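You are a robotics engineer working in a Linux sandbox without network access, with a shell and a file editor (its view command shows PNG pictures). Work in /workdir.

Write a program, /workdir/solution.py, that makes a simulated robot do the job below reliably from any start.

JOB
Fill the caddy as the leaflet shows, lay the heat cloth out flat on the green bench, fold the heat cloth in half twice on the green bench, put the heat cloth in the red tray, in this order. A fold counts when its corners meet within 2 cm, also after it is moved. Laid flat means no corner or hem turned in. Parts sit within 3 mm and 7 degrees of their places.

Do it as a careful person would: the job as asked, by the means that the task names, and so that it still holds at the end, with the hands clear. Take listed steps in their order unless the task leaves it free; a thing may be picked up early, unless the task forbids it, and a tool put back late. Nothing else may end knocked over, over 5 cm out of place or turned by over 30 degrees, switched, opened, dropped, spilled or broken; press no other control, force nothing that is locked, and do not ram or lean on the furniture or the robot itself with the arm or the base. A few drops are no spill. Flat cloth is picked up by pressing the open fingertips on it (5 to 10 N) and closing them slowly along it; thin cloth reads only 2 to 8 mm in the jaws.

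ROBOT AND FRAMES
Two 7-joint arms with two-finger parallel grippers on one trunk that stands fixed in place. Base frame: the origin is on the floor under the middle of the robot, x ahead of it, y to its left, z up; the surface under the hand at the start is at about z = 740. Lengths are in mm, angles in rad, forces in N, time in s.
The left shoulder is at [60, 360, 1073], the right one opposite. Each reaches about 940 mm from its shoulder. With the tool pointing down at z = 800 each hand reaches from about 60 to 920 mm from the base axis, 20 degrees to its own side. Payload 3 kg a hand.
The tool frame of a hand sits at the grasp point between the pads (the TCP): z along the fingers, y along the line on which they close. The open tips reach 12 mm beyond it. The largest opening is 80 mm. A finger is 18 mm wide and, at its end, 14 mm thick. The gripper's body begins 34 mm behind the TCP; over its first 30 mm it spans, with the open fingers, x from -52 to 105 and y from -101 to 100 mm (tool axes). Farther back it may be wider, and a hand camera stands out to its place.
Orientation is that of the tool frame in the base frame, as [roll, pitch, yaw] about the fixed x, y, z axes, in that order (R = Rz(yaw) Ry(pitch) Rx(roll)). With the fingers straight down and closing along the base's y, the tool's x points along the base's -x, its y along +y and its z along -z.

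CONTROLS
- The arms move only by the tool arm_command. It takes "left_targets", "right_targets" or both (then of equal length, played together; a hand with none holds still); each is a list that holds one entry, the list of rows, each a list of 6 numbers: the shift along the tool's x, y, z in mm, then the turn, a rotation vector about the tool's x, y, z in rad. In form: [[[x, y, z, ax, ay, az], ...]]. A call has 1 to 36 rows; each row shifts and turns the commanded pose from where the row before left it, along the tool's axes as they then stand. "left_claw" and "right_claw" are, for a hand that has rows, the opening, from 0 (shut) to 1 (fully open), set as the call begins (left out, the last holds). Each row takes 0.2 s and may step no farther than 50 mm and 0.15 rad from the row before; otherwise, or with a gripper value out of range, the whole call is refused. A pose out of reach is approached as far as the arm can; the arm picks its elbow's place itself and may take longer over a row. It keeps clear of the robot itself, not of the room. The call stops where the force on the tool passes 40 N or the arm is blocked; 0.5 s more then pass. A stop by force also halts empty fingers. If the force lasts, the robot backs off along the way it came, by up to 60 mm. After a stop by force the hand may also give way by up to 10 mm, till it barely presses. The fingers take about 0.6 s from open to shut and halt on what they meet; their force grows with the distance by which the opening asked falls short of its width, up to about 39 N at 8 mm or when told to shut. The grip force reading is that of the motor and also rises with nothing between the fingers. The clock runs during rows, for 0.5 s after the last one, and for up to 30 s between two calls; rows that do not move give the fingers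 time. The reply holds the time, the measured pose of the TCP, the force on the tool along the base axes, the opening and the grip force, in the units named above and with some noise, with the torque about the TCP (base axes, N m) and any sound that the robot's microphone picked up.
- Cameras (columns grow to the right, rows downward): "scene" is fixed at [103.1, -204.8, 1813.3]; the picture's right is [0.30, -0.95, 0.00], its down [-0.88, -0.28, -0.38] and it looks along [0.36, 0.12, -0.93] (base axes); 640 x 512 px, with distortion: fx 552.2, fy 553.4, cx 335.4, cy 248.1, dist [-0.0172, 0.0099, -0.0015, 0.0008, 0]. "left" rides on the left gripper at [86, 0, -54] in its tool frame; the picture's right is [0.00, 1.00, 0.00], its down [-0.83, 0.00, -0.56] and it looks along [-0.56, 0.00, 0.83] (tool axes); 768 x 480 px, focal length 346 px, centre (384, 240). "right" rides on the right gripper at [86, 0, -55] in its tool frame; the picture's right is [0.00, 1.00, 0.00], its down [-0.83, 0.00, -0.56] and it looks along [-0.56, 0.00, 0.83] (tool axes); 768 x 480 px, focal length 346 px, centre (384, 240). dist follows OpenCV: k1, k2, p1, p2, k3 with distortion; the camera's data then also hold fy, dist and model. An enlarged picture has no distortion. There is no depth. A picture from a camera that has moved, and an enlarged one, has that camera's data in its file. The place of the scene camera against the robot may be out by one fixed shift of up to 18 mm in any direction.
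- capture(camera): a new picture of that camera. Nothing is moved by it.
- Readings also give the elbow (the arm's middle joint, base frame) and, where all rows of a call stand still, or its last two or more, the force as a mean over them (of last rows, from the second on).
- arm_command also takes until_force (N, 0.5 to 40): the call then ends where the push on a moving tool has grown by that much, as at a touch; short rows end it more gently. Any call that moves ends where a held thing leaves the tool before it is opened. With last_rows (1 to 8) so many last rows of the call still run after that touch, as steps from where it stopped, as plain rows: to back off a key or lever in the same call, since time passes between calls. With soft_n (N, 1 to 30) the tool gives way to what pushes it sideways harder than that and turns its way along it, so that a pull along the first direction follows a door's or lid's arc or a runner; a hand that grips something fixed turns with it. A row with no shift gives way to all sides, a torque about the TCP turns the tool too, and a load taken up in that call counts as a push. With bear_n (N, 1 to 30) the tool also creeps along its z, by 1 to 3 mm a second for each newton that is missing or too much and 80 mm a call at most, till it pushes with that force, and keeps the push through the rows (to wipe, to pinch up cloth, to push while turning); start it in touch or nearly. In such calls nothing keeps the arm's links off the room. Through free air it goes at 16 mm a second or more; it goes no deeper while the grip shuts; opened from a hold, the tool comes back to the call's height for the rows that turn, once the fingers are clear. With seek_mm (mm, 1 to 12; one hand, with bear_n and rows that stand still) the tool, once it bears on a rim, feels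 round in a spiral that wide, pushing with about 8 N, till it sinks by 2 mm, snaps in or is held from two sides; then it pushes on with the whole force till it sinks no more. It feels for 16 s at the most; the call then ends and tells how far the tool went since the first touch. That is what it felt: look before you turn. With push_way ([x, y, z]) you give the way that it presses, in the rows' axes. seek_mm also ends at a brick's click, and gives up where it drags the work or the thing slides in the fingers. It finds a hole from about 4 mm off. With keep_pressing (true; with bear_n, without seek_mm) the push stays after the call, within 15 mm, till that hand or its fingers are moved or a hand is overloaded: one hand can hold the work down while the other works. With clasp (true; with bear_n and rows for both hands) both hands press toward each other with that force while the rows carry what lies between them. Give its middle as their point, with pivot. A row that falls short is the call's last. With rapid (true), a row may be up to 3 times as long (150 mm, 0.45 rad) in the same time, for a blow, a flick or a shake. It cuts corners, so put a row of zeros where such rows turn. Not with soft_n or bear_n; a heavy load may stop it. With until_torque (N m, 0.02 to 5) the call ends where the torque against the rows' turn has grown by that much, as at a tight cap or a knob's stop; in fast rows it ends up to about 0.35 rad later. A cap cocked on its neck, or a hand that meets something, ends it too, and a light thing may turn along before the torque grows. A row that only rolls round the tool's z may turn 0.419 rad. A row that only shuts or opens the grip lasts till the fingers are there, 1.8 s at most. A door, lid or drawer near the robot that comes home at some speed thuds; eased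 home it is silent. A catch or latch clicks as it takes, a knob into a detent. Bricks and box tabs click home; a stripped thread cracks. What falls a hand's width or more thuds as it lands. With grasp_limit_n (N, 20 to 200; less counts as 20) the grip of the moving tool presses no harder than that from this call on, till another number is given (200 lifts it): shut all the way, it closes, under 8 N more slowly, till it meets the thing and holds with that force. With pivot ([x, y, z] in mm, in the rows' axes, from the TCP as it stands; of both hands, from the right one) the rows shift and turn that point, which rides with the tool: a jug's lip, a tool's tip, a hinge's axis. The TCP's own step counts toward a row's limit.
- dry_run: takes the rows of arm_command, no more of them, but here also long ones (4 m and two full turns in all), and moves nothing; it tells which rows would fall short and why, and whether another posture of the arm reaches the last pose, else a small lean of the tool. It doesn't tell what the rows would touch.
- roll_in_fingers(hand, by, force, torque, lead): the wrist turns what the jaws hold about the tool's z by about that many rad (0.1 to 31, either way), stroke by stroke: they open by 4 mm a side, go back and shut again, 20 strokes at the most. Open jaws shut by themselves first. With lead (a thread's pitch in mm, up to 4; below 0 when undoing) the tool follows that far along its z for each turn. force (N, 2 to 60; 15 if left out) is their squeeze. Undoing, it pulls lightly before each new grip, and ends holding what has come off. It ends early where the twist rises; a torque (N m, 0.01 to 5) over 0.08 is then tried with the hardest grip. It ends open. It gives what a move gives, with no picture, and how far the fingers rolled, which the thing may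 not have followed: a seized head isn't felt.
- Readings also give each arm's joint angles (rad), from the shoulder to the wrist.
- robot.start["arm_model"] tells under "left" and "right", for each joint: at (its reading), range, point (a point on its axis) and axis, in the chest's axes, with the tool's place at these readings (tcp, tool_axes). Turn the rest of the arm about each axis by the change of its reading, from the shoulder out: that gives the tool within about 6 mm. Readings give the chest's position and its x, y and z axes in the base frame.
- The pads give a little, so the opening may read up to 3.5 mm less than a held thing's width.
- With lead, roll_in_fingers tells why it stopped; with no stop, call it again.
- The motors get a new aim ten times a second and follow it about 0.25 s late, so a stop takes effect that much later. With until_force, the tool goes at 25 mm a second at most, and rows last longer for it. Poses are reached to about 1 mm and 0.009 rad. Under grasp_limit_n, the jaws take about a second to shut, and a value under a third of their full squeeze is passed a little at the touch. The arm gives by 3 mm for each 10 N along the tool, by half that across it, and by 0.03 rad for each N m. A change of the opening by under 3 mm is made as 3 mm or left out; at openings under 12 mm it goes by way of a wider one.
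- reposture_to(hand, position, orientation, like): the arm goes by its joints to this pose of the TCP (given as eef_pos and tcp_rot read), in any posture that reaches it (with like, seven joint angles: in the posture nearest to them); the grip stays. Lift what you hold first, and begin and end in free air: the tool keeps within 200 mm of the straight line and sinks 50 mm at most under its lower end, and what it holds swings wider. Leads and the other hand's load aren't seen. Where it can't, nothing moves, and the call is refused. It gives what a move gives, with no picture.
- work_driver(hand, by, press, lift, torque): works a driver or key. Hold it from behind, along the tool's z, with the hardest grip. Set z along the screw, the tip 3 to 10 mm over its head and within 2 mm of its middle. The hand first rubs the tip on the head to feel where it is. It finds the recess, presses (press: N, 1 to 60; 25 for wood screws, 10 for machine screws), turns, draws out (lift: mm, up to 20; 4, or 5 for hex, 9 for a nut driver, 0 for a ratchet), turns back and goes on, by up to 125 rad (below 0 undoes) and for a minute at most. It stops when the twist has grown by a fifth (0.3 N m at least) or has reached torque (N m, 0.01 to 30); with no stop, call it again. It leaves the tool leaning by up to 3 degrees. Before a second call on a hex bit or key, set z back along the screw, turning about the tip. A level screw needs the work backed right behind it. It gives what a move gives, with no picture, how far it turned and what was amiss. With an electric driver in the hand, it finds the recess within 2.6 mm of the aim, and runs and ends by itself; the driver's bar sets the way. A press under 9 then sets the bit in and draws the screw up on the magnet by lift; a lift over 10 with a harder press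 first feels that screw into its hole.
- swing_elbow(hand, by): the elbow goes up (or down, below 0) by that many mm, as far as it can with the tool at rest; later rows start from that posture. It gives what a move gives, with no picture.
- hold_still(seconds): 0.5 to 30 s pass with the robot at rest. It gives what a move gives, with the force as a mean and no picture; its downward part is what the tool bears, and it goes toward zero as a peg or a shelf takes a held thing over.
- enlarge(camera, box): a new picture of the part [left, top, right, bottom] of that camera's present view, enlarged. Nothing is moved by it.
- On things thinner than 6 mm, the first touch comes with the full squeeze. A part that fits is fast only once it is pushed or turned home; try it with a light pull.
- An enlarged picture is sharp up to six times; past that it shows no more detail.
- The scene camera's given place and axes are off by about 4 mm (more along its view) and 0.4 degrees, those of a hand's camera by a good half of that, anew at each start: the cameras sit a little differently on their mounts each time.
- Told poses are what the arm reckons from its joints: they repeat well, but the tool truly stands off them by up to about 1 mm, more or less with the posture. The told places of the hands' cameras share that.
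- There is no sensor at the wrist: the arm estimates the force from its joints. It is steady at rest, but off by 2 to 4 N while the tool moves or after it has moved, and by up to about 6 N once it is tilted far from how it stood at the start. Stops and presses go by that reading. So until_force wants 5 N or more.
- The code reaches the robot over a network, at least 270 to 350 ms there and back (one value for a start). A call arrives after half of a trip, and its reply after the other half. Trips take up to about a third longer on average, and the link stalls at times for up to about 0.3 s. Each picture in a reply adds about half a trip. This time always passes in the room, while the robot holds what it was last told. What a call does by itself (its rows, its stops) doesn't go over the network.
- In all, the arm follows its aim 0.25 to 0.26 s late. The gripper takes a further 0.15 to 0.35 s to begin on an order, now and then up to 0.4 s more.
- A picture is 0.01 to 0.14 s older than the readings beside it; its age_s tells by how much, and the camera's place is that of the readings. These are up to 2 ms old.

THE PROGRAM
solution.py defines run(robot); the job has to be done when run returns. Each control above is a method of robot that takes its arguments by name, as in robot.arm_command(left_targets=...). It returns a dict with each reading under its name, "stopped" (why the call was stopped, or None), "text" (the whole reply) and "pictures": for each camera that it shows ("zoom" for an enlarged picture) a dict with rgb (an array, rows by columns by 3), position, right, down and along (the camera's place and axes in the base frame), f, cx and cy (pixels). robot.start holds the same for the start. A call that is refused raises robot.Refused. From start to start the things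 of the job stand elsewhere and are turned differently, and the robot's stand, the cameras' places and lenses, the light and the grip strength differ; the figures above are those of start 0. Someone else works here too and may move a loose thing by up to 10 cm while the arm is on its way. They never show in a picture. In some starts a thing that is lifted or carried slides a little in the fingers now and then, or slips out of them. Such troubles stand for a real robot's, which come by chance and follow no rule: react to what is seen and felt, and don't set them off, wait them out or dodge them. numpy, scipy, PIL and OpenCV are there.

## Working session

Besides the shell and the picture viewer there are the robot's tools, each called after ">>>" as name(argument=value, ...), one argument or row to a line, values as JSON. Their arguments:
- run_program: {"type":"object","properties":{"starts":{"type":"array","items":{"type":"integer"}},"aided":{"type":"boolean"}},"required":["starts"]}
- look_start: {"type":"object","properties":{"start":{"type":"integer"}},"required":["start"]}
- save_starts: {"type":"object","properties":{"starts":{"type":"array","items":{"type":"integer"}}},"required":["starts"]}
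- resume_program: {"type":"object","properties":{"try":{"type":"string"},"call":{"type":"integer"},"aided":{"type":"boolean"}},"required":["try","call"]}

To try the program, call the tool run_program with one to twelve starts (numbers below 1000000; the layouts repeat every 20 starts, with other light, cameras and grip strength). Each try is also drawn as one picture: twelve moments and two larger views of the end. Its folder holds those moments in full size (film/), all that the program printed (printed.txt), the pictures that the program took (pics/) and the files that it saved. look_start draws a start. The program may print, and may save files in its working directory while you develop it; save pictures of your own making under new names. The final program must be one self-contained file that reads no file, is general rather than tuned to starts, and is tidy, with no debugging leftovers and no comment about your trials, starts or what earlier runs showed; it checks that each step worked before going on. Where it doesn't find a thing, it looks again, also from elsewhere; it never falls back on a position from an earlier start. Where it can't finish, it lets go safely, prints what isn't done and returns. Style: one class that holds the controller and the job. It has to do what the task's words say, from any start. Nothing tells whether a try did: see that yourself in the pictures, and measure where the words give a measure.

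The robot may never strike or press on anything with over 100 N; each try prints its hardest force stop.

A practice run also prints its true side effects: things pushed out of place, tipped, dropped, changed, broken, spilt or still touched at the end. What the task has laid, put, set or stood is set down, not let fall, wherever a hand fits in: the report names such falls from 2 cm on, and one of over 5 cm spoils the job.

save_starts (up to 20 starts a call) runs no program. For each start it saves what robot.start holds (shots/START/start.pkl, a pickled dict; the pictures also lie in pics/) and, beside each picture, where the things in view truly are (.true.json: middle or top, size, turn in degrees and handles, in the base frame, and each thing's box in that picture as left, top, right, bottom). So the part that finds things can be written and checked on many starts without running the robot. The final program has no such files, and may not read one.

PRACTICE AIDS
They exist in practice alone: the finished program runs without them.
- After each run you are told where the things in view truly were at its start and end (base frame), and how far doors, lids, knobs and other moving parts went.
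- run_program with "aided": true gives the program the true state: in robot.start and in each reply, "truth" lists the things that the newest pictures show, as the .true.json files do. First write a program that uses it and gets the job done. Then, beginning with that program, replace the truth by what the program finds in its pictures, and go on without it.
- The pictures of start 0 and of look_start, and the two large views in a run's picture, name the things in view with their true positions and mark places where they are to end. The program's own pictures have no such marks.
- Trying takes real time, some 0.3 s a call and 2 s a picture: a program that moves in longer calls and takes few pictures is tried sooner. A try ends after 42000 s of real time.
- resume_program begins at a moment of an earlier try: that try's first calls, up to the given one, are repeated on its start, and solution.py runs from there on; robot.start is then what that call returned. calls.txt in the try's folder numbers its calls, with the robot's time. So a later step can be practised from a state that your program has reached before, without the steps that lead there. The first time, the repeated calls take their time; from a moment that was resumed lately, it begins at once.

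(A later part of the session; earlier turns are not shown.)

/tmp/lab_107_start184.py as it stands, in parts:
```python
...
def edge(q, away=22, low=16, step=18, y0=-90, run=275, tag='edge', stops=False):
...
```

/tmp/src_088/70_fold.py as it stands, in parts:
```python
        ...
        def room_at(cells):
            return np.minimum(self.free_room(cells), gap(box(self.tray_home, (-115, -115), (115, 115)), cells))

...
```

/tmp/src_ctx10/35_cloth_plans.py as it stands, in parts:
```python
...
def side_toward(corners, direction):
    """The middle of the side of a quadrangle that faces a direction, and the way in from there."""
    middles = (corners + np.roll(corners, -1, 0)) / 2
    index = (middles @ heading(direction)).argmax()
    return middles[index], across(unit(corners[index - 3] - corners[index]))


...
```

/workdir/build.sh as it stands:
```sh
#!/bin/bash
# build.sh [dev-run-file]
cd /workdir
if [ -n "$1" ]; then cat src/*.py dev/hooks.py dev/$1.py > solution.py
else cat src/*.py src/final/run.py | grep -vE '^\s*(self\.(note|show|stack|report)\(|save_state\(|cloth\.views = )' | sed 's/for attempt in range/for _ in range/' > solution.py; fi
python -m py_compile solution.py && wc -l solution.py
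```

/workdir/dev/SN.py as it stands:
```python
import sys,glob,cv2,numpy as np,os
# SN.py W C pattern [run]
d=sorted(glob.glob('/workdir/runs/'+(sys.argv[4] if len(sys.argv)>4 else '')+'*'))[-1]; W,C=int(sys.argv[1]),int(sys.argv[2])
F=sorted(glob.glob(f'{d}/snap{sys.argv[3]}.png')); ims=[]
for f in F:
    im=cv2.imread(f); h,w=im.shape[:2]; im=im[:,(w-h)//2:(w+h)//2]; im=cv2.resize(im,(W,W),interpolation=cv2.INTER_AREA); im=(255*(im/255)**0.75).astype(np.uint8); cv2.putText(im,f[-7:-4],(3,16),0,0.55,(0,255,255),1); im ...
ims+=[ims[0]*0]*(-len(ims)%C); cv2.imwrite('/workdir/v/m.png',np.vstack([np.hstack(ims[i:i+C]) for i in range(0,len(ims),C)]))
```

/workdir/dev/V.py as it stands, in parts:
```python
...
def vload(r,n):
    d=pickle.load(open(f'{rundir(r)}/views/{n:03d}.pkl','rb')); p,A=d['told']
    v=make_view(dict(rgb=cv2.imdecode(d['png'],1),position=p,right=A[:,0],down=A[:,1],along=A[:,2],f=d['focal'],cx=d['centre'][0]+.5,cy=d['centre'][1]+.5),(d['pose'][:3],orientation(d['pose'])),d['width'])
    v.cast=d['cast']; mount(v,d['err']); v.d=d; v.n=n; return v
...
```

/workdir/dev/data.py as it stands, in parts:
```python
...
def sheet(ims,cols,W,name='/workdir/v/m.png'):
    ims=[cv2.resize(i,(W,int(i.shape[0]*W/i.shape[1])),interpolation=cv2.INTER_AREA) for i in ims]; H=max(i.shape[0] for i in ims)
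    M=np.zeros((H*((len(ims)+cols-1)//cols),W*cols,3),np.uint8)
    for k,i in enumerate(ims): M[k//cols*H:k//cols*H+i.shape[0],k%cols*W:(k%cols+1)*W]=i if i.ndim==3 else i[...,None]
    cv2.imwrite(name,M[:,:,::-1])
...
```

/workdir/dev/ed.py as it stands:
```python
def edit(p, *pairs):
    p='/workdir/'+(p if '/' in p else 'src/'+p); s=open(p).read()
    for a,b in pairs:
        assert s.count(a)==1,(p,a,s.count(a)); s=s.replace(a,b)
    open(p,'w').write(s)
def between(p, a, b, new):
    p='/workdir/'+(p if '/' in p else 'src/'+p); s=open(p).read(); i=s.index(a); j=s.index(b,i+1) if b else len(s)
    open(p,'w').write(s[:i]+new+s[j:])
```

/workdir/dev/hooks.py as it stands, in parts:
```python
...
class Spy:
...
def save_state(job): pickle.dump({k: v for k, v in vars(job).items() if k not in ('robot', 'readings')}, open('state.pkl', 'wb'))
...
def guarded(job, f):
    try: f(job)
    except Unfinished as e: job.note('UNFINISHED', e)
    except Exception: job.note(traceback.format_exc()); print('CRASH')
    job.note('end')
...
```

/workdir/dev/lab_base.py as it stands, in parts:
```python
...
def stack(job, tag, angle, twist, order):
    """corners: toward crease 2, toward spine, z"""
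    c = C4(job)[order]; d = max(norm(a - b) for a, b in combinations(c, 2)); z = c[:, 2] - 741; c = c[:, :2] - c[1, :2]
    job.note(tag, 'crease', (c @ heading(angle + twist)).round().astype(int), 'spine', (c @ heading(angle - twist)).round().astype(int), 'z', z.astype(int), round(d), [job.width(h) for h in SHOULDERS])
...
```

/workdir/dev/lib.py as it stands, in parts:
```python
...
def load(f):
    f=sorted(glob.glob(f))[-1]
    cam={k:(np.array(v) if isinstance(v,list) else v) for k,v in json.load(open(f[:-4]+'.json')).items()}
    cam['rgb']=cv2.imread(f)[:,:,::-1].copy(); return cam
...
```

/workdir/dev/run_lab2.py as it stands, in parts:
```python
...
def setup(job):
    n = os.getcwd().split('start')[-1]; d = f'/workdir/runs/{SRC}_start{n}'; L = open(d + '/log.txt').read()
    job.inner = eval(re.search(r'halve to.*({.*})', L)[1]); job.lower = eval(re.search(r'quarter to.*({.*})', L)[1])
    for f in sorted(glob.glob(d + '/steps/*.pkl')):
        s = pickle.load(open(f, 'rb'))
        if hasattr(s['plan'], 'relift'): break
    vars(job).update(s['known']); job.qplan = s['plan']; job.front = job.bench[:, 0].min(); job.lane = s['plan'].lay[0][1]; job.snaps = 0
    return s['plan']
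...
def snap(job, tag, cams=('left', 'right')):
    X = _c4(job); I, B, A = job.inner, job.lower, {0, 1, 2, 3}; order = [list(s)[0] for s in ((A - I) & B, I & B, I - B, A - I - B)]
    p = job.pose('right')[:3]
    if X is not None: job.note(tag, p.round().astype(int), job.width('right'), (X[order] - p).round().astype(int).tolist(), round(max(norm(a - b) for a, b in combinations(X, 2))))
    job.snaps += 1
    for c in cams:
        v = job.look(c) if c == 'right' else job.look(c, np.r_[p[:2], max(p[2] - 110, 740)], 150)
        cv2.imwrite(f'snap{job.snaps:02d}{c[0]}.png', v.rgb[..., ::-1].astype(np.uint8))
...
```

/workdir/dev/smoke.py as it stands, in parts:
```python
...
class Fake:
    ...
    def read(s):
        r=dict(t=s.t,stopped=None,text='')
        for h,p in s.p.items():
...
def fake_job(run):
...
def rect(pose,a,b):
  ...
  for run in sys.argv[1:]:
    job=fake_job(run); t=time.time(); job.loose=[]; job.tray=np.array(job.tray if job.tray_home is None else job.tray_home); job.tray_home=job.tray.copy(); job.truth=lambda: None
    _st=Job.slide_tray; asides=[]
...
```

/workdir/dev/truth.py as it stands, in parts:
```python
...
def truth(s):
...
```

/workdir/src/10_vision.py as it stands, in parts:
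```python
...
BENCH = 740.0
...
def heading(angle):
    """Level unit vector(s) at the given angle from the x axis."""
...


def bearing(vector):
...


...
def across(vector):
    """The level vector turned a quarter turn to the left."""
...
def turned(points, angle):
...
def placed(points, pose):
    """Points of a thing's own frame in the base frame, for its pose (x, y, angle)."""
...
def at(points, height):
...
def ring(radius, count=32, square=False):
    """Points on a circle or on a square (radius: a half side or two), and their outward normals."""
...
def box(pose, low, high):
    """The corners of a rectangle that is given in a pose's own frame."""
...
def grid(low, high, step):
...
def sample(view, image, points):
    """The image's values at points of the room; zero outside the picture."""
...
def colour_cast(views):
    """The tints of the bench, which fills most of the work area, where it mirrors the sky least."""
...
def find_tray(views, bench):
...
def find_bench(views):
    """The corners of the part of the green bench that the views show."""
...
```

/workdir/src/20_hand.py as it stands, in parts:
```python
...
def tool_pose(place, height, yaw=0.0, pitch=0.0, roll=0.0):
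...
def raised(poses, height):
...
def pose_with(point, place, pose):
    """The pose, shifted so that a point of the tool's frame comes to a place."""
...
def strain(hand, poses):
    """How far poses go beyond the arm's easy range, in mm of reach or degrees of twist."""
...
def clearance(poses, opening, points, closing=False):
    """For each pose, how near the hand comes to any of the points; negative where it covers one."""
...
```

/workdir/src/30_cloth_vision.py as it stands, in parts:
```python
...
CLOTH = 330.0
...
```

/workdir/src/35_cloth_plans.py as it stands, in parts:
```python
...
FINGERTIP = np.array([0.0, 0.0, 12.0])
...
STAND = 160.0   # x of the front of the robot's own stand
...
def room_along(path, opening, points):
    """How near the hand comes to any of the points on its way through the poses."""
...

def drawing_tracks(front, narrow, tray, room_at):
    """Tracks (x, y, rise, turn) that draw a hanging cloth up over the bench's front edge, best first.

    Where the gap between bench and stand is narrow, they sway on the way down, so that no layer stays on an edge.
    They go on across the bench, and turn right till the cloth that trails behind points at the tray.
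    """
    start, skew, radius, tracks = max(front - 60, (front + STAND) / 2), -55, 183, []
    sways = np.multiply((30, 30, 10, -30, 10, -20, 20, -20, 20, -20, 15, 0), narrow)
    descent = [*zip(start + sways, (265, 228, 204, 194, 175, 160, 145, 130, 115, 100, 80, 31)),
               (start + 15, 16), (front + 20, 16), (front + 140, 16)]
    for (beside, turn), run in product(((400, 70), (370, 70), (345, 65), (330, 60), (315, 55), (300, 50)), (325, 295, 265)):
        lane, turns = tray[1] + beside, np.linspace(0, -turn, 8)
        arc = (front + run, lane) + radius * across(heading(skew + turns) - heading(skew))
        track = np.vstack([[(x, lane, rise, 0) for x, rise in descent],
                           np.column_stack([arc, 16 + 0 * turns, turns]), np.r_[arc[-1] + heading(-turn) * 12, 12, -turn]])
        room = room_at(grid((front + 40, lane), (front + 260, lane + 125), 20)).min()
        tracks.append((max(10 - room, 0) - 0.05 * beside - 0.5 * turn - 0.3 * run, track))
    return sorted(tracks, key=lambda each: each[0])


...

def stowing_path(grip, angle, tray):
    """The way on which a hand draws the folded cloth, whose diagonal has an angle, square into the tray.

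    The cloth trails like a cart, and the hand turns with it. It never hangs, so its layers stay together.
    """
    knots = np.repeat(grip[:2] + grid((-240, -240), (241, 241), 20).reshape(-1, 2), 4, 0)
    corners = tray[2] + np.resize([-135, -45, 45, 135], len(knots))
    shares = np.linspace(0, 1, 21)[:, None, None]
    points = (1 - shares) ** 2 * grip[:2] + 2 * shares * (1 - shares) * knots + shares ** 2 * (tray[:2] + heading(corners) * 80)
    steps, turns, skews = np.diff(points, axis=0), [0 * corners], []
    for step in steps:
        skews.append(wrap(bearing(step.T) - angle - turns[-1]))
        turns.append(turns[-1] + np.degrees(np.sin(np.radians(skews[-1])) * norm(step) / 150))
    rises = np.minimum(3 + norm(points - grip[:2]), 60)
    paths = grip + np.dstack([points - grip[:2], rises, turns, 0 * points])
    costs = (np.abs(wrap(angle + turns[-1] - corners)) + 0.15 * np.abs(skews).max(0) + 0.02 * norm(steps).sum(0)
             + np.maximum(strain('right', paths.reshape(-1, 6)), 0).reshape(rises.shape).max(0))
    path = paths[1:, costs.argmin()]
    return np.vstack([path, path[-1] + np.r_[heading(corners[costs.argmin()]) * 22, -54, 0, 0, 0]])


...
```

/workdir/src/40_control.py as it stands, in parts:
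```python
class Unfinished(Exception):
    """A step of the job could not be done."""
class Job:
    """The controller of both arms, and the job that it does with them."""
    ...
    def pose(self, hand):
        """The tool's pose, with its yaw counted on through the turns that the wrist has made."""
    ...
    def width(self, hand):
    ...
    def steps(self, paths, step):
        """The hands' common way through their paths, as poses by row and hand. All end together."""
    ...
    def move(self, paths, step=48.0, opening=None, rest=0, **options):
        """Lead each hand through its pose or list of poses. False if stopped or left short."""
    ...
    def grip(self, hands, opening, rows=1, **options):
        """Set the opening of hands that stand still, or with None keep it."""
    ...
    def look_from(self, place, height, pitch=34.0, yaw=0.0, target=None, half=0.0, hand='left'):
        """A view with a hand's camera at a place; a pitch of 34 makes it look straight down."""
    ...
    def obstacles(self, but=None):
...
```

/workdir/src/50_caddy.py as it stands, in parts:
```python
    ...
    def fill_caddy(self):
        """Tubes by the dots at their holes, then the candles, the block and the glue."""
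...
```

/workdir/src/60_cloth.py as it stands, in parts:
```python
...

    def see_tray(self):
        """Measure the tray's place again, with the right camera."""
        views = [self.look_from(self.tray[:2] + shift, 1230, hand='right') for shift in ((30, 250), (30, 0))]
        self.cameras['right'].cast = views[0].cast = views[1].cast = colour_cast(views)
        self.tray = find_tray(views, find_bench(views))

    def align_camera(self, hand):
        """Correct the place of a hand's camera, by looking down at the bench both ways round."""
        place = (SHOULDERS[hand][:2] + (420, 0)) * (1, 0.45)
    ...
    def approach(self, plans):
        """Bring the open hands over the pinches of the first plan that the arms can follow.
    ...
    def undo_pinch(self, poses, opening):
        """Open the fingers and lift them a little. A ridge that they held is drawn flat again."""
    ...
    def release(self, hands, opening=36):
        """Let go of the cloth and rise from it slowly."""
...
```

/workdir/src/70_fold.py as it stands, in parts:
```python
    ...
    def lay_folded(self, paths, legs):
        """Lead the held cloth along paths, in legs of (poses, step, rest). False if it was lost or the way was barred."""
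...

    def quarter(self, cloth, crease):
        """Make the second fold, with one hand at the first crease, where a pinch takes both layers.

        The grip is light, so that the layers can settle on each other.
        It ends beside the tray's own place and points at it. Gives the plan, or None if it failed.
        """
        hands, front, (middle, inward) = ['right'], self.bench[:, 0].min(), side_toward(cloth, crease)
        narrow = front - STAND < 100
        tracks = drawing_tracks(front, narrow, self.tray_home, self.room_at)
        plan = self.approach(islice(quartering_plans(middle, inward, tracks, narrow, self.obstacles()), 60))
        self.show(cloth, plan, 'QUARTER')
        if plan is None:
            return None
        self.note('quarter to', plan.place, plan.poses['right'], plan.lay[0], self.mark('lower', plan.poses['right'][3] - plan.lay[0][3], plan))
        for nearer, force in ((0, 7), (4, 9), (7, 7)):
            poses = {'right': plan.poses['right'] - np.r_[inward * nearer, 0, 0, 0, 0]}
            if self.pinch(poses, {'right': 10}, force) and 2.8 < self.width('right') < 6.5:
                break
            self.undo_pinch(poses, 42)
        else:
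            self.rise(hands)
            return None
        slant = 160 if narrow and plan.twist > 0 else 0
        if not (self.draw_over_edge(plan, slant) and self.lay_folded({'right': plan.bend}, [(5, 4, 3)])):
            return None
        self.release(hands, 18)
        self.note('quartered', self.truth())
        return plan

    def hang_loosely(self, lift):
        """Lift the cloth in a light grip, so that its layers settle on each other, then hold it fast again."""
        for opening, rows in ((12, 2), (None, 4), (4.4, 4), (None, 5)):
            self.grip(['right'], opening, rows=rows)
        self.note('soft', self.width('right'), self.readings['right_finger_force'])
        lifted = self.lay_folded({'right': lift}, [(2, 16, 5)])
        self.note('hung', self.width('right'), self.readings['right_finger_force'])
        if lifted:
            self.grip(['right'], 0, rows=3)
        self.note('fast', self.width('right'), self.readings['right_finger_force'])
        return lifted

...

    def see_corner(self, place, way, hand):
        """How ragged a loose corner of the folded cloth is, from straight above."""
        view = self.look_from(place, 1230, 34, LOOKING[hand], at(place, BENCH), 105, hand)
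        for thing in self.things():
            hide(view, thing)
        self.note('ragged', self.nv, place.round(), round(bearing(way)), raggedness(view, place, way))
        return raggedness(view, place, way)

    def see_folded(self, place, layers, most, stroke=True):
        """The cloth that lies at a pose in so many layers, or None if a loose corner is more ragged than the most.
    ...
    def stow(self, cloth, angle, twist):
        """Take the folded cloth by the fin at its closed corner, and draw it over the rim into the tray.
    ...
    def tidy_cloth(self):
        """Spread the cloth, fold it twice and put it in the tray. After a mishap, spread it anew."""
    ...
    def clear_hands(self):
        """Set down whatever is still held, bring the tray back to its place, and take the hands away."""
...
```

```bash
cd /workdir && python - <<'E'
import sys; sys.path.insert(0,'dev')
from ed import *
between('35_cloth_plans.py','def drawing_tracks(','def stowing_path(','''def drawing_track(edge, descent, run, turn):
    """Stations (x, y, rise, direction, tilt) that draw a hanging cloth up over the bench's edge at a pose.

    After a descent (ahead, rise, tilt) they run across the bench and turn, with the cloth trailing like a cart.
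    """
    skew, turns = 55 * np.sign(turn), np.linspace(0, turn, 8)
    arc = (run, 0) - 183 * np.sign(turn) * across(heading(skew + turns) - heading(skew))
    stations = np.array([(ahead, 0, rise, 0, tilt) for ahead, rise, tilt in descent + [(140, 16, 0)]]
                        + [(*place, 16, angle, 0) for place, angle in zip(arc, turns)]
                        + [(*arc[-1] + heading(turn) * 12, 12, turn, 0)])
    return np.column_stack([placed(stations[:, :2], edge), stations[:, 2:] + (0, edge[2], 0)])


def drawing_tracks(bench, tray, room_at):
    """Tracks over an edge of the bench that end with the cloth pointing at the tray, with their costs.

    Where the robot's stand leaves no room at the front edge, they go over the right one.
    There the hand tilts, so as to reach out under the hand rail.
    """
    front, right = bench.min(0)
    if front - STAND > 100:
        out = -min(60, (front - STAND) / 2)
        descent = [(out, 265, 0), (out, 31, 0), (out + 15, 16, 0), (20, 16, 0)]
        tracks = [(-0.05 * beside - 0.5 * turn - 0.3 * run, drawing_track((front, tray[1] + beside, 0), descent, run, -turn))
                  for beside, turn in ((400, 70), (370, 70), (345, 65), (330, 60), (315, 55), (300, 50)) for run in (325, 295, 265)]
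    else:
        descent = [(130, 265, 0), (50, 255, 80), (-58, 240, 80), (-58, 178, 80), (-100, 140, 60), (-80, 80, 38),
                   (-45, 35, 24), (-10, 22, 18), (50, 16, 0)]
        tracks = [(-0.1 * behind - 0.5 * turn - 0.1 * run, drawing_track((tray[0] + behind, right, 90), descent, run, turn))
                  for behind in (320, 290, 260) for run, turn in ((470, 110), (450, 100), (420, 90), (390, 80))]
    diamond = turned(ring(CLOTH / 4, 16, square=True)[0], 45) - (100, 0)
    return [(cost + max(10 - min(room_at(placed(diamond, pose)).min() for pose in track[-10:, [0, 1, 3]]), 0), track)
            for cost, track in tracks]


def drawing(track, yaw, side, lean):
    """The poses of a hand along a track, and those that then bend the held corner up into a fin.

    The new crease faces a twist to the left of the way, and for the fin the hand turns to that.
    """
    end, angle, twist = track[-1, :2], track[-1, 3], 45 * side * np.sign(yaw)
    leans = Rotation.from_euler('YZY', [(tilt, yaw, (45 - lean) * side) for tilt in track[:, 4]], degrees=True)
    lay = np.array([pose_with(FINGERTIP, at(place, BENCH + rise), tool_pose(place, 0, *angles + (direction, 0, 0)))
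                    for (*place, rise, direction, _), angles in zip(track, leans.as_euler('ZYX', degrees=True))])
    bend = np.array([pose_with(FINGERTIP, at(end + heading(angle + twist) * ahead, BENCH + rise),
                               lay[-1] + np.r_[0, 0, 0, twist, -45 * side, 0] * share)
                     for ahead, rise, share in ((0, 11.4, 0.25), (0, 10.4, 0.5), (0, 9.4, 0.75), (0, 8.4, 1), (-3, 7.4, 1))])
    return Record(lay=lay, bend=bend, twist=twist, place=np.r_[end - heading(angle) * 88, angle])


def quartering_plans(middle, inward, tracks, points):
    """Ways for the right hand to take a halved cloth by the middle of its crease and lead it along a track, best first.

    The hand begins with a lean away from the cloth, and turns by 45 degrees as it rises. So the cloth hangs flat,
    folded again, with all its corners lowest. Drawn over an edge, its layers stay taut and do not shift on each other.
    """
    spot, plans = middle + inward * 17, []
    for lean, side, turns in product((22, 11, 33, 0), (1, -1), (-360, 0, 360)):
        pinch = pose_with(FINGERTIP, at(spot, BENCH + 3.4), tool_pose(spot, 0, bearing(inward * side) + turns, -lean * side))
        lift = pinch + [np.r_[inward * 30, 120, 0, 10 * side, 0], np.r_[inward * 140, 265, 0, 45 * side, 0]]
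        if strain('right', np.vstack([pinch, raised(pinch, 900), lift])).max() > 0 or clearance(pinch, 42, points)[0] < 8:
            continue
        for (cost, track), yaw in product(tracks, (-90, 90)):
            way = drawing(track, yaw, side, lean)
            path = np.vstack([lift, way.lay, way.bend])
            slack = -strain('right', np.vstack([pinch, path])).max()
            cost += abs(way.lay[0, 3] - pinch[3]) / 20 + 2 * abs(lean - 22) - min(slack, 60) / 2 + 20 * side
            if slack > 0:
                plans.append(Record(**vars(way), poses={'right': pinch}, paths={'right': path}, cost=cost,
                                    pinches={'right': Record(place=spot, along=bearing(inward), opening=42)}))
    return (plan for plan in sorted(plans, key=lambda plan: plan.cost)
            if room_along(np.vstack([plan.lay[-12:], plan.bend[1::3]]), 30, points) > 10)


''')
between('70_fold.py','    def quarter(','    def see_corner(','''    def quarter(self, cloth, crease):
        """Make the second fold, with one hand at the first crease, where a pinch takes both layers.

        It ends beside the tray's own place and points at it. Gives the plan, or None if it failed.
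        """
        hands, (middle, inward) = ['right'], side_toward(cloth, crease)
        tracks = drawing_tracks(self.bench, self.tray_home, self.room_at)
        plan = self.approach(islice(quartering_plans(middle, inward, tracks, self.obstacles()), 60))
        self.show(cloth, plan, 'QUARTER')
        if plan is None:
            return None
        self.note('quarter to', plan.place, plan.poses['right'], plan.lay[0], self.mark('lower', plan.poses['right'][3] - plan.lay[-1][3] + plan.place[2], plan))
        for nearer, force in ((0, 7), (4, 9), (7, 7)):
            poses = {'right': plan.poses['right'] - np.r_[inward * nearer, 0, 0, 0, 0]}
            if self.pinch(poses, {'right': 10}, force) and 2.8 < self.width('right') < 6.5:
                break
            self.undo_pinch(poses, 42)
        else:
            self.rise(hands)
            return None
        if not self.lay_folded(plan.paths, ((2, 16, 0), (1, 25, 6), (len(plan.lay) - 13, 12, 2), (12, 15, 0), (5, 4, 3))):
            return None
        self.stack(0)
        self.release(hands, 18)
        self.note('quartered', self.truth())
        return plan

''')
edit('60_cloth.py',('''    def see_tray(self):
        """Measure the tray's place again, with the right camera."""
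        views = [self.look_from(self.tray[:2] + shift, 1230, hand='right') for shift in ((30, 250), (30, 0))]
        self.cameras['right'].cast = views[0].cast = views[1].cast = colour_cast(views)
        self.tray = find_tray(views, find_bench(views))
''','''    def see_tray(self):
        """Measure the tray's place again, with the right camera; at first also that end of the bench."""
        views = [self.look_from(self.tray[:2] + shift, 1230, hand='right') for shift in ((30, 250), (30, 0))]
        if self.tray_home is None:
            self.cameras['right'].cast = views[0].cast = views[1].cast = colour_cast(views)
            self.bench = box((0, 0, 0), (self.bench[:, 0].min(), find_bench(views)[:, 1].min()), self.bench.max(0))
        self.tray = find_tray(views, self.bench)
'''))
E
cat > dev/run_all.py <<'E'

LIMIT = 1500
_see = Job.see_cloth
def _limited(self, place):
    if self.readings['t'] > LIMIT + getattr(self, 'grace', 0): raise Unfinished('dev time limit')
    return _see(self, place)
Job.see_cloth = _limited
_fs = Job.fold_and_stow
def _graced(self, cloth):
    self.grace = 500; r = _fs(self, cloth); self.grace = 0; return r
Job.fold_and_stow = _graced
def body(job):
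    try:
        job.fill_caddy(); save_state(job); job.note('CADDY DONE')
        job.tidy_cloth(); job.note('ALL DONE')
    finally: job.clear_hands()
def run(robot): guarded(Job(Spy(robot)), body)
E
sed -i 's/job.tray_home=job.tray.copy();/job.tray_home=job.tray.copy(); job.bench=box((0,0,0),(job.bench[:,0].min(),job.tray[1]-232),job.bench.max(0));/' dev/smoke.py
B=run_all Q=1 python dev/smoke.py $(cat dev/layout_runs.txt) 2>&1 | sed 's/array//g; s/\. / /g; s/  */ /g' | cut -c1-220
python - <<'E'
import sys; sys.path.insert(0,'/workdir/dev')
from V import *
bench=box((0,0,0),(220,-718),(915,500))
tr=drawing_tracks(bench,np.array([440,-485,0.]),lambda c: 100+0*c[...,0])
rail=np.array([(x,-714-77+17*np.cos(a),1058+17*np.sin(a)) for x in range(400,1000,8) for a in np.arange(0,6.3,0.4)])
top=at(grid((500,-714),(915,-400),6).reshape(-1,2),740)
for lean in (22,33,11):
  w=drawing(tr[0][1],-90,-1,lean)
  print([ (round(room_along(w.lay[i:i+2],5,rail)), round(room_along(w.lay[i:i+2],5,top))) for i in range(10)])
print(w.lay[:10].round())
E
```

```text
2428 solution.py
start240 [ 437 -486 0.] sq [ 490 -190 20.] half [510 -70 18.] q (([ 561., -327., 190.]), 45, ('r', 33, ([ 755., -588.]), -143)) [ -6 -31 -134.] [90, 27, 0] 3.9
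start221 [ 542 -435 0.] sq [530 20 0.] half [490 -70 178.] q (([ 619., -174., -70.]), -45, ('r', 22, ([260., -40.]), -185)) [ -5 -5 -135.] [90, 0, 0] 3.2
start242 [ 590 -336 0.] sq [570 0 0.] half [530 -70 178.] q (([639., -75., -70.]), -45, ('r', 22, ([310., 59.]), -182)) [ -5 -4 -135.] [90, 0, 0] 3.2
start243 [ 440 -333 0.] sq [530 -70 0.] half [490 -70 -2.] q (([ 550., -172., 200.]), 45, ('r', 33, ([ 758., -435.]), -160)) [ -5 -48 -135.] [90, 43, 0] 3.9
start244 [ 539 -438 0.] sq [ 540 -190 5.] half [ 570 -150 3.] q (([ 619., -177., -70.]), -45, ('r', 22, ([260., -43.]), -184)) [ -6 -4 -134.] [90, 0, 0] 3.8
start205 [ 539 -384 0.] sq [ 550 -130 15.] half [ 470 -130 175.] q (([ 626., -167., -65.]), -45, ('r', 22, ([265., -44.]), -175)) [ -5 -44 -135.] [90, 39, 0] 5.0
start226 [ 488 -381 0.] sq [ 500 -130 0.] half [510 -90 -2.] q (([ 574., -120., -70.]), -45, ('r', 22, ([218., 14.]), -195)) [ -4 -6 -136.] [90, 0, 0] 3.8
start247 [ 440 -432 0.] sq [ 530 -160 10.] half [ 530 -150 8.] q (([ 550., -271., 200.]), 45, ('r', 33, ([ 758., -534.]), -159)) [ -5 -48 -135.] [90, 43, 0] 4.1
start208 [ 539 -282 0.] sq [550 -10 0.] half [490 -10 178.] q (([624., -21., -70.]), -45, ('r', 22, ([265., 113.]), -193)) [ -5 -5 -135.] [90, 0, 0] 3.8
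start209 [ 587 -336 0.] sq [570 0 0.] half [530 -70 178.] q (([639., -75., -70.]), -45, ('r', 22, ([310., 59.]), -182)) [ -5 -5 -135.] [90, 0, 0] 3.1
start230 [ 437 -384 0.] sq [550 -80 0.] half [510 -90 -2.] q (([ 547., -223., 200.]), 45, ('r', 33, ([ 755., -486.]), -162)) [ -5 -48 -135.] [90, 43, 0] 3.1
start231 [ 491 -333 0.] sq [530 -70 0.] half [510 -70 -2.] q (([569., -72., -70.]), -45, ('r', 22, ([215., 62.]), -198)) [ -4 -6 -135.] [90, 0, 0] 3.7
start252 [ 491 -336 0.] sq [500 -60 25.] half [510 -70 4.] q (([ 564., -105., -70.]), -45, ('r', 22, ([212., 29.]), -197)) [ -5 -31 -135.] [90, 26, 0] 3.8
start233 [ 440 -435 0.] sq [ 490 -150 25.] half [ 470 -150 204.] q None None [90, 0] 3.9
start234 [ 542 -387 0.] sq [540 -90 0.] half [490 -70 178.] q (([ 624., -126., -70.]), -45, ('r', 22, ([265., 8.]), -192)) [ -5 -5 -135.] [90, 0, 0] 3.0
start235 [ 440 -333 0.] sq [520 -90 0.] half [510 -70 -2.] q (([ 550., -172., 200.]), 45, ('r', 33, ([ 758., -435.]), -160)) [ -5 -48 -135.] [90, 43, 0] 4.5
start176 [ 542 -384 0.] sq [ 540 -110 5.] half [490 -90 183.] q (([ 619., -123., -70.]), -45, ('r', 22, ([260., 11.]), -189)) [ -5 -5 -135.] [90, 0, 0] 3.2
start257 [ 542 -384 0.] sq [ 550 -150 0.] half [ 550 -150 -2.] q (([ 623., -170., -60.]), -45, ('r', 22, ([260., -59.]), -169)) [ -6 -45 -134.] [90, 41, 0] 4.6
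start258 [ 491 -336 0.] sq [510 -60 15.] half [510 -70 193.] q (([ 564., -105., -70.]), -45, ('r', 22, ([212., 29.]), -183)) [ -5 -31 -135.] [90, 26, 0] 4.0
start259 [ 590 -384 0.] sq [580 0 0.] half [530 -70 178.] q (([ 644., -123., -70.]), -45, ('r', 22, ([315., 11.]), -182)) [ -5 -5 -135.] [90, 0, 0] 3.3
[(60, 60), (19, 60), (14, 60), (23, 60), (23, 45), (66, 25), (66, 14), (49, 12), (49, 12), (60, 12)]
[(60, 60), (25, 60), (21, 60), (23, 60), (23, 50), (66, 31), (66, 15), (48, 14), (48, 14), (60, 14)]
[(60, 60), (11, 60), (7, 60), (23, 60), (23, 39), (66, 18), (66, 9), (54, 7), (54, 7), (60, 7)]
[[ 753. -588. 1015.    0.  -34.   -0.]
 [ 753. -658.  997.   34.   -6.  -82.]
 [ 753. -766.  982.   34.   -6.  -82.]
 [ 753. -766.  920.   34.   -6.  -82.]
 [ 753. -809.  885.   30.  -16.  -64.]
 [ 753. -792.  828.   23.  -26.  -43.]
 [ 753. -759.  784.   15.  -31.  -28.]
 [ 753. -725.  771.   12.  -32.  -21.]
 [ 753. -668.  766.    0.  -34.   -0.]
 [ 753. -578.  766.    0.  -34.   -0.]]
```

```bash
cd /workdir && python - <<'E'
import sys; sys.path.insert(0,'dev')
from ed import *
edit('35_cloth_plans.py',('2 * abs(lean - 22) - min(slack, 60) / 2 + 20 * side','2 * abs(lean - 22) - min(slack, 40) / 2 + 20 * side'))
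E
dev/mq.sh <<'E'
def body(job):
    plan = setup(job); job.bench = box((0, 0, 0), (job.front, job.tray_home[1] - 232), job.bench.max(0))
    p = plan.poses['right']; job.undo_pinch(plan.poses, 42); job.rise(['right'])
    crease = p[3] + (180 if p[4] < 0 else 0)
    cloth = job.see_folded(np.r_[p[:2] - heading(crease) * 65, crease], 2, 99, False)
    def lay(paths, legs):
        path = paths['right']; first = 0
        for count, step, rest in legs:
            for k in range(first, first + count):
                if not job.move({'right': path[k]}, step=step, rest=rest if k == first + count - 1 else 0): raise Unfinished('stopped')
                if 1 < k < 14 or k in (17, 21): snap(job, f'st{k}', ('right',) if k in (2, 4, 6, 8, 10, 12) else ())
            first += count
        return True
    job.lay_folded = lay
    plan = job.quarter(cloth, crease)
    cloth = job.see_folded(plan.place, 4, 99, False)
    if cloth: place = job.stow(cloth, plan.place[2], plan.twist); job.see_folded(place, 4, 99, False)
E
```

```text
2452 solution.py
```

>>> resume_program(
  try="144_start240",
  call=310,
  aided=true,
)

```text
start 240: the program ran to its end; ended at 917 s after 130 calls; force stops 0; side effects: none; picture: runs/150_start240/film.png
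truly, at the start (base frame, mm): wooden caddy middle [434.0, 250.0, 757.0], turned 25.0 degrees; green stringer tube middle [587.0, 342.0, 797.0], turned -82.0 degrees; red stringer tube middle [608.0, 216.0, 797.0], turned -75.0 degrees; blue stringer tube middle [428.0, 53.0, 797.0], turned -102.0 degrees; black stringer tube middle [591.0, 126.0, 797.0], turned -124.0 degrees; short candle middle [283.0, 350.0, 779.0], turned -97.0 degrees; short candle middle [257.0, 141.0, 779.0], turned -62.0 degrees; candle block middle [532.0, 37.0, 765.0], turned -132.0 degrees; glue bottle middle [347.0, -111.0, 784.0], turned 85.0 degrees; heat cloth middle [491.0, -115.0, 759.0], its own corners [[451.0, -11.0, 741.0], [424.0, -156.0, 753.0], [492.0, -268.0, 753.0], [606.0, -71.0, 741.0]], 37% lying open; green bench top [570.0, -107.0, 740.0], turned 90.0 degrees; kit tray top [440.0, -485.0, 744.0], turned -90.0 degrees; leaflet middle [771.0, 85.0, 873.0], turned -80.0 degrees; red tray middle [440.0, -485.0, 755.0], turned -90.0 degrees
truly, at the end (base frame, mm): wooden caddy middle [432.0, 248.0, 757.0], turned 25.0 degrees; green stringer tube middle [478.0, 299.0, 805.0], turned -82.0 degrees; red stringer tube middle [363.0, 247.0, 805.0], turned -75.0 degrees; blue stringer tube middle [439.0, 282.0, 805.0], turned -104.0 degrees; black stringer tube middle [401.0, 265.0, 805.0], turned -124.0 degrees; short candle middle [426.0, 215.0, 787.0], turned -126.0 degrees; short candle middle [390.0, 197.0, 787.0], turned -65.0 degrees; candle block middle [461.0, 230.0, 773.0], turned -155.0 degrees; glue bottle middle [498.0, 247.0, 792.0], turned 85.0 degrees; heat cloth middle [440.0, -524.0, 748.0], its own corners [[531.0, -460.0, 749.0], [530.0, -463.0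, 754.0], [519.0, -446.0, 747.0], [525.0, -446.0, 745.0]], 26% lying open; green bench top [570.0, -107.0, 740.0], turned 90.0 degrees; kit tray top [440.0, -522.0, 744.0], turned -90.0 degrees; red tray middle [440.0, -522.0, 755.0], turned -90.0 degrees
```

```bash
cd /workdir; d=$(ls -d runs/* | tail -1); cat $d/log.txt | cut -c1-230; python dev/SN.py 260 6 '*r'
```

```text
[708] cloth (([514.8 , -69.04]), (0.5266873278236914))
[708] FOLDED 330.0 True [168. 169. 331. 342.] [8.0, 11.0] ('', [4, 11])
[708] STEP 1 [[375.0, 55.0, 743.0], [502.0, -251.0, 749.0], [509.0, -252.0, 741.0], [378.0, 53.0, 741.0]] None
[713] ragged 4 [375.  55.] 157 3.2
[716] ragged 5 [ 503. -254.] -111 11.12
[727] STEP 2 [[375.0, 55.0, 743.0], [502.0, -251.0, 749.0], [509.0, -252.0, 741.0], [378.0, 53.0, 741.0]] {'right': (([582., -42., 753.,  22.,  33.,   0.]), 42)}
[727] quarter to [ 561.03 -327.37  190.  ] [582.25 -41.56 753.46  22.43  33.     0.  ] [ 754.51 -588.   1016.74    0.    -12.     -0.  ] {0, 3}
[741] pinch [('right', (758.2), 4.2, 20.6)]
[754] st2 [ 756 -587 1016] 3.9 [[-10, 2, -226], [8, -3, -226], [15, -27, -226], [-1, -36, -223]] 39
[757] move ('ELBOW', [('right', ([ 347., -222., 1146.]), ([ 755., -656.,  998.,   12.,   -2.,  -80.]))])
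[757] st3 [ 755 -656  998] 3.9 [[-11, -28, -211], [6, -28, -207], [6, -51, -203], [-10, -67, -195]] 44
[761] st4 [ 754 -765  982] 3.9 [[-11, -21, -210], [6, -23, -206], [6, -42, -203], [-12, -60, -195]] 43
[764] st5 [ 754 -765  920] 3.9 [[-14, -26, -210], [4, -26, -206], [6, -44, -203], [-12, -64, -194]] 43
[766] st6 [ 754 -808  886] 3.9 [[-14, -20, -219], [6, -20, -217], [10, -38, -213], [-4, -56, -207]] 40
[769] st7 [ 755 -791  829] 3.9 [[-9, -19, -225], [11, -21, -224], [20, -36, -220], [3, -51, -216]] 35
[772] st8 [ 754 -758  786] 3.9 [[-6, -9, -227], [14, -11, -227], [24, -25, -224], [6, -41, -221]] 35
[774] st9 [ 755 -724  773] 3.9 [[-5, -11, -226], [15, -18, -226], [18, -37, -223], [8, -51, -219]] 43
[776] st10 [ 754 -668  768] 4.2 [[-8, -73, -167], [-4, -84, -160], [-17, -100, -157], [-38, -116, -153]] 54
[780] st11 [ 754 -578  768] 3.9 [[-7, -170, -71], [9, -171, -71], [5, -183, -58], [-22, -191, -51]] 42
[785] st12 [ 755 -268  767] 3.9 [[-5, -200, -23], [10, -202, -26], [5, -200, -24], [-24, -201, -19]] 35
[788] st13 [ 715 -247  768] 3.9 [[53, -193, -24], [68, -190, -27], [64, -190, -25], [36, -199, -20]] 34
[794] st17 [ 542 -273  768] 3.9 [[198, -26, -24], [201, -11, -27], [199, -16, -25], [196, -44, -20]] 34
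[800] st21 [ 474 -343  763] 3.9 [[180, 80, -19], [175, 94, -22], [175, 90, -20], [189, 64, -15]] 34
[806] stack 0 45 [-11   0  -4 -16] [12  0  4 29] [3 0 2 7] 34 34 3.9
[813] quartered ([[0, 0, 3], [11, -15, 7], [-3, 11, 2], [-4, 15, 0]], [34])
[830] cloth (([ 554.02, -306.18]), (0.26318583562901743))
[830] FOLDED 165.0 True [166. 169. 170. 173.] [9.0] ([[0, 0, 3], [11, -15, 7], [-3, 11, 2], [-4, 15, 0]], [34])
[830] STEP 3 [[652.0, -261.0, 744.0], [663.0, -276.0, 748.0], [649.0, -250.0, 743.0], [648.0, -246.0, 741.0]] None
[834] ragged 15 [ 662. -276.] 24 39.13
[834] fin [ 461.22 -347.73] corner [ 438.44 -353.9 ] angle -156.22
[863] tray [ 437. -522.    0.] [ 437. -486.    0.] 32.61
[871] STEP 4 [[652.0, -261.0, 744.0], [663.0, -276.0, 748.0], [649.0, -250.0, 743.0], [648.0, -246.0, 741.0]] {'right': (([ 457., -359.,  756.,  -21.,    0.,    0.]), 36)}
[885] pinch [('right', (758.3), 7.8, 11.8)]
[885] fin held 7.8 ([[0, 0, 3], [10, -14, 7], [-3, 11, 2], [-4, 16, 0]], [34])
[895] drawn 2.9 ([[0, 0, 8], [-2, -4, 13], [-12, 14, 6], [-7, 14, 4]], [22]) [ 364.88 -594.12  763.5    -0.44    0.      0.  ]
[912] cloth (([ 436.78, -522.16]), (0.2670598025711662))
[912] FOLDED 165.0 True [169. 170. 170. 173.] [14.0] ([[0, 0, 8], [-1, -3, 13], [-12, 14, 6], [-6, 14, 4]], [21])
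[912] STEP 5 [[531.0, -460.0, 749.0], [530.0, -463.0, 754.0], [519.0, -446.0, 747.0], [525.0, -446.0, 745.0]] None
[917] ragged 21 [ 523. -444.] 41 18.56
[917] end
```

View /workdir/v/m.png

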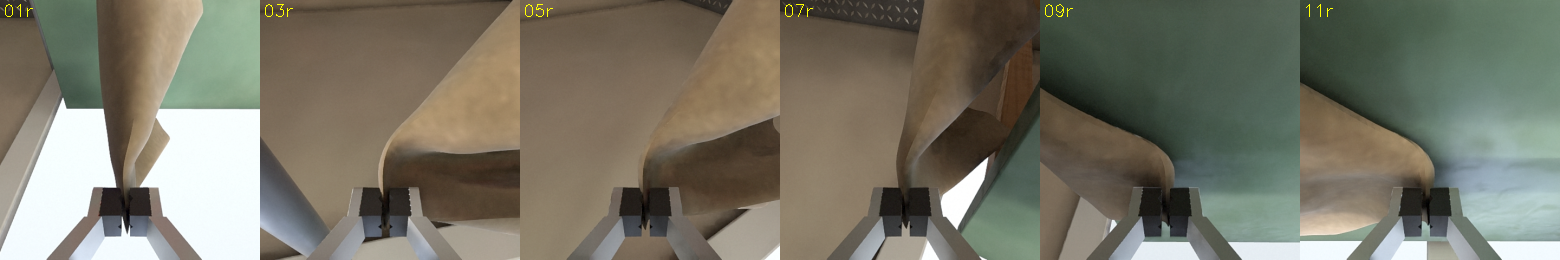

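```bash
cd /workdir
python - <<'E'
import sys; sys.path.insert(0,'dev')
from ed import *
edit('35_cloth_plans.py',("[(*place, 16, angle, 0) for place","[(*place, 28, angle, 0) for place"),("turn) * 12, 12, turn, 0)","turn) * 12, 14, turn, 0)"))
edit('70_fold.py',('''        if not self.lay_folded(plan.paths, ((2, 16, 0), (1, 25, 6)''','''        for opening, rows in ((12, 2), (None, 4), (4.4, 4), (None, 5)):
            self.grip(hands, opening, rows=rows)
        self.note('soft', self.width('right'), self.readings['right_finger_force'])
        if not self.lay_folded(plan.paths, ((2, 16, 0), (1, 25, 6)'''),
('''        It ends beside the tray's own''','''        The grip is light, so that the layers can settle on each other.
        It ends beside the tray's own'''))
E
B=run_all Q=1 python dev/smoke.py $(grep -oE '[0-9]+_start(240|243|247|230|233|235|221|205)' dev/layout_runs.txt) 2>&1 | sed 's/array//g; s/\. / /g; s/  */ /g' | cut -c1-220
cat > /tmp/t.py <<'E'
import sys; sys.argv=sys.argv[:1]; __name__='x'
exec(open('/workdir/dev/smoke.py').read())
job=fake_job('132_start233'); job.bench=box((0,0,0),(job.bench[:,0].min(),job.tray_home[1]-232),job.bench.max(0)); job.tray=job.tray_home-(0,90,0)
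h=np.array([470,-150,204.]); m,i=side_toward(rect(h,165,330),204); spot=m+i*17
for lean, side, turns in product((22, 11, 33, 0), (1, -1), (-360, 0, 360)):
    pinch = pose_with(FINGERTIP, at(spot, BENCH + 3.4), tool_pose(spot, 0, bearing(i * side) + turns, -lean * side))
    lift = pinch + [np.r_[i * 30, 120, 0, 10 * side, 0], np.r_[i * 140, 265, 0, 45 * side, 0]]
    s=strain('right', np.vstack([pinch, raised(pinch, 900), lift]))
    if s.max()<30: print(lean,side,pinch.round(),s.round(),clearance(pinch,42,job.obstacles()))
E
python /tmp/t.py
```

```text
2432 solution.py
start240 [ 437 -486 0.] sq [ 490 -190 20.] half [510 -70 18.] q (([ 561., -327., 190.]), 45, ('r', 33, ([ 755., -588.]), -143)) [ -6 -31 -134.] [90, 27, 0] 4.1
start221 [ 542 -435 0.] sq [530 20 0.] half [490 -70 178.] q (([ 619., -174., -70.]), -45, ('r', 22, ([260., -40.]), -185)) [ -5 -5 -135.] [90, 0, 0] 3.4
start243 [ 440 -333 0.] sq [530 -70 0.] half [490 -70 -2.] q (([ 550., -172., 200.]), 45, ('r', 33, ([ 758., -435.]), -152)) [ -5 -48 -135.] [90, 43, 0] 3.5
start205 [ 539 -384 0.] sq [ 550 -130 15.] half [ 470 -130 175.] q (([ 626., -167., -65.]), -45, ('r', 22, ([265., -44.]), -175)) [ -5 -44 -135.] [90, 39, 0] 4.7
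start247 [ 440 -432 0.] sq [ 530 -160 10.] half [ 530 -150 8.] q (([ 550., -271., 200.]), 45, ('r', 33, ([ 758., -534.]), -152)) [ -5 -48 -135.] [90, 43, 0] 4.2
start230 [ 437 -384 0.] sq [550 -80 0.] half [510 -90 -2.] q (([ 547., -223., 200.]), 45, ('r', 33, ([ 755., -486.]), -152)) [ -5 -48 -135.] [90, 43, 0] 3.4
start233 [ 440 -435 0.] sq [ 490 -150 25.] half [ 470 -150 204.] q None None [90, 0] 4.0
start235 [ 440 -333 0.] sq [520 -90 0.] half [510 -70 -2.] q (([ 550., -172., 200.]), 45, ('r', 33, ([ 758., -435.]), -152)) [ -5 -48 -135.] [90, 43, 0] 4.1
2432 solution.py
22 1 [ 407. -178.  755.   24.  -22.    0.] [ -45.  -22.  -86. -108.] [60.]
22 -1 [ 407. -178.  755.  204.   22.    0.] [-25. -22. -24. -22.] [60.]
11 1 [ 409. -177.  755.   24.  -11.    0.] [ -79.  -63. -106. -106.] [60.]
11 -1 [ 409. -177.  755.  204.   11.    0.] [-24. -24. -24. -22.] [60.]
33 1 [ 405. -179.  753.   24.  -33.    0.] [ -18.   17.  -45. -107.] [60.]
33 -1 [ 405. -179.  753.  204.   33.    0.] [-18.  17. -24. -23.] [60.]
0 1 [ 411. -176.  755.   24.    0.    0.] [-106. -106. -107.  -77.] [60.]
0 -1 [ 411. -176.  755.  204.    0.    0.] [-24. -24. -23. -22.] [60.]
```

```bash
cd /workdir && python - <<'E'
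import sys; sys.path.insert(0,'dev')
from ed import *
edit('35_cloth_plans.py',("turn) * 12, 14, turn, 0)","turn) * 6, 27, turn, 0)"),("((0, 11.4, 0.25), (0, 10.4, 0.5), (0, 9.4, 0.75), (0, 8.4, 1), (-3, 7.4, 1))","((4, 17, 0.25), (8, 10.4, 0.5), (8, 9.4, 0.75), (8, 8.4, 1), (5, 7.4, 1))"))
E
B=run_all Q=1 python dev/smoke.py $(grep -oE '[0-9]+_start(240|243|247|230|233|235|221|205)' dev/layout_runs.txt) 2>&1 | sed 's/array//g; s/\. / /g; s/  */ /g' | cut -c1-220; ./build.sh run_lab2
```

```text
2432 solution.py
start240 [ 437 -486 0.] sq [ 490 -190 20.] half [510 -70 18.] q (([ 552., -322., 200.]), 45, ('r', 22, ([ 752., -588.]), -173)) [ -6 -45 -134.] [90, 41, 0] 3.7
start221 [ 542 -435 0.] sq [530 20 0.] half [490 -70 178.] q (([ 617., -168., -70.]), -45, ('r', 22, ([260., -40.]), -185)) [ -5 -4 -135.] [90, 0, 0] 3.2
start243 [ 440 -333 0.] sq [530 -70 0.] half [490 -70 -2.] q (([ 555., -169., 200.]), 45, ('r', 22, ([ 755., -435.]), -174)) [ -6 -45 -134.] [90, 41, 0] 3.2
start205 [ 539 -384 0.] sq [ 550 -130 15.] half [ 470 -130 175.] q (([ 624., -161., -65.]), -45, ('r', 22, ([265., -44.]), -175)) [ -5 -38 -135.] [90, 34, 0] 4.3
start247 [ 440 -432 0.] sq [ 530 -160 10.] half [ 530 -150 8.] q (([ 555., -268., 200.]), 45, ('r', 22, ([ 755., -534.]), -174)) [ -6 -45 -134.] [90, 41, 0] 3.8
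start230 [ 437 -384 0.] sq [550 -80 0.] half [510 -90 -2.] q (([ 552., -220., 200.]), 45, ('r', 22, ([ 752., -486.]), -174)) [ -6 -45 -134.] [90, 41, 0] 3.1
start233 [ 440 -435 0.] sq [ 490 -150 25.] half [ 470 -150 204.] q (([ 555., -271., 200.]), 45, ('r', 22, ([ 755., -537.]), -155)) [ -6 -45 -134.] [90, 41, 0] 4.3
start235 [ 440 -333 0.] sq [520 -90 0.] half [510 -70 -2.] q (([ 555., -169., 200.]), 45, ('r', 22, ([ 755., -435.]), -174)) [ -6 -45 -134.] [90, 41, 0] 4.5
2456 solution.py
```

>>> resume_program(
  try="144_start240",
  call=310,
  aided=true,
)

```text
start 240: the program ran to its end; ended at 757 s after 41 calls; force stops 0; side effects: kit tray was pushed out of place; heat cloth is still touched; picture: runs/151_start240/film.png
truly, at the start (base frame, mm): wooden caddy middle [434.0, 250.0, 757.0], turned 25.0 degrees; green stringer tube middle [587.0, 342.0, 797.0], turned -82.0 degrees; red stringer tube middle [608.0, 216.0, 797.0], turned -75.0 degrees; blue stringer tube middle [428.0, 53.0, 797.0], turned -102.0 degrees; black stringer tube middle [591.0, 126.0, 797.0], turned -124.0 degrees; short candle middle [283.0, 350.0, 779.0], turned -97.0 degrees; short candle middle [257.0, 141.0, 779.0], turned -62.0 degrees; candle block middle [532.0, 37.0, 765.0], turned -132.0 degrees; glue bottle middle [347.0, -111.0, 784.0], turned 85.0 degrees; heat cloth middle [491.0, -115.0, 759.0], its own corners [[451.0, -11.0, 741.0], [424.0, -156.0, 753.0], [492.0, -268.0, 753.0], [606.0, -71.0, 741.0]], 37% lying open; green bench top [570.0, -107.0, 740.0], turned 90.0 degrees; kit tray top [440.0, -485.0, 744.0], turned -90.0 degrees; leaflet middle [771.0, 85.0, 873.0], turned -80.0 degrees; red tray middle [440.0, -485.0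, 755.0], turned -90.0 degrees
truly, at the end (base frame, mm): wooden caddy middle [432.0, 248.0, 757.0], turned 25.0 degrees; green stringer tube middle [478.0, 299.0, 805.0], turned -82.0 degrees; red stringer tube middle [363.0, 247.0, 805.0], turned -75.0 degrees; blue stringer tube middle [439.0, 282.0, 805.0], turned -104.0 degrees; black stringer tube middle [401.0, 265.0, 805.0], turned -124.0 degrees; short candle middle [426.0, 215.0, 787.0], turned -126.0 degrees; short candle middle [390.0, 197.0, 787.0], turned -65.0 degrees; candle block middle [461.0, 230.0, 773.0], turned -155.0 degrees; glue bottle middle [498.0, 247.0, 792.0], turned 85.0 degrees; heat cloth middle [517.0, -69.0, 746.0], its own corners [[390.0, 59.0, 743.0], [515.0, -245.0, 749.0], [520.0, -246.0, 741.0], [392.0, 57.0, 741.0]], 48% lying open; green bench top [570.0, -107.0, 740.0], turned 90.0 degrees; kit tray top [440.0, -575.0, 744.0], turned -90.0 degrees; leaflet middle [771.0, 85.0, 873.0], turned -80.0 degrees
```

```bash
cd /workdir; d=$(ls -d runs/* | tail -1); grep -vE "STEP|cloth" $d/log.txt | cut -c1-200
```

```text
[708] FOLDED 330.0 True [168. 169. 331. 342.] [7.0, 10.0] ('', [4, 10])
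[713] ragged 4 [376.  56.] 157 3.38
[717] ragged 5 [ 502. -254.] -111 10.8
[728] quarter to [ 522.33 -322.5   200.  ] [580.52 -42.18 754.53  22.44  22.     0.  ] [ 722.31 -588.   1016.05    0.    -23.      0.  ] {0, 3}
[745] pinch [('right', (757.4), 8.1, 3.2)]
[749] pinch [('right', (757.4), 3.9, 26.9)]
[756] soft 4.7 19.9
[757] move (['stopped in row 2 (right hand): the held thing left the tool; the commanded pose is now the measured one'], [('right', ([574., -45., 784.,  22.,  20.,   0.]), ([553., -54., 875.,  22.,  1
[757] UNFINISHED stopped
[757] end
```

```bash
cd /workdir && cat dev/steps.py | head -20; python - <<'E'
exec(open('/workdir/dev/steps.py').read())
import re
ims=[]
for r,t in (('133_start259',1060),('133_start259',1154),('123_start213',756),('132_start230',779),('133_start257',0)):
    fs=[pickle.load(open(f,'rb')) for f in sorted(glob.glob(f'runs/{r}/steps/*.pkl'))]
    s=min(fs,key=lambda s:abs(s['t']-t)) if t else fs[-1]
    C=np.array(s['truth']['own_corners']); c=C.mean(0)
    for n in range(s['view']-2,s['view']+1):
        v=vload(r,n); im=sample(v,v.rgb,at(grid(c[:2]-50,c[:2]+50,0.4),745)); ims.append(im*190/np.percentile(im,95))
sheet(ims,6,250)
E
```

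```text
exec(open('/workdir/dev/V.py').read().split("if __name__")[0])
def sload(f):
    d=pickle.load(open(f,'rb')); c=Record(**d['cloth']); n=d['shape']
    c.cells=d['origin']+np.stack(np.meshgrid(np.arange(n[0]),np.arange(n[1]),indexing='ij'),-1)*1.25
    c.im=cv2.imdecode(d['im'],1); c.d=d
    c.px=lambda p: tuple(int(round(n[0]-1-a)) for a in ((np.asarray(p)[:2]-d['origin'])/1.25)[::-1])
    return c
```

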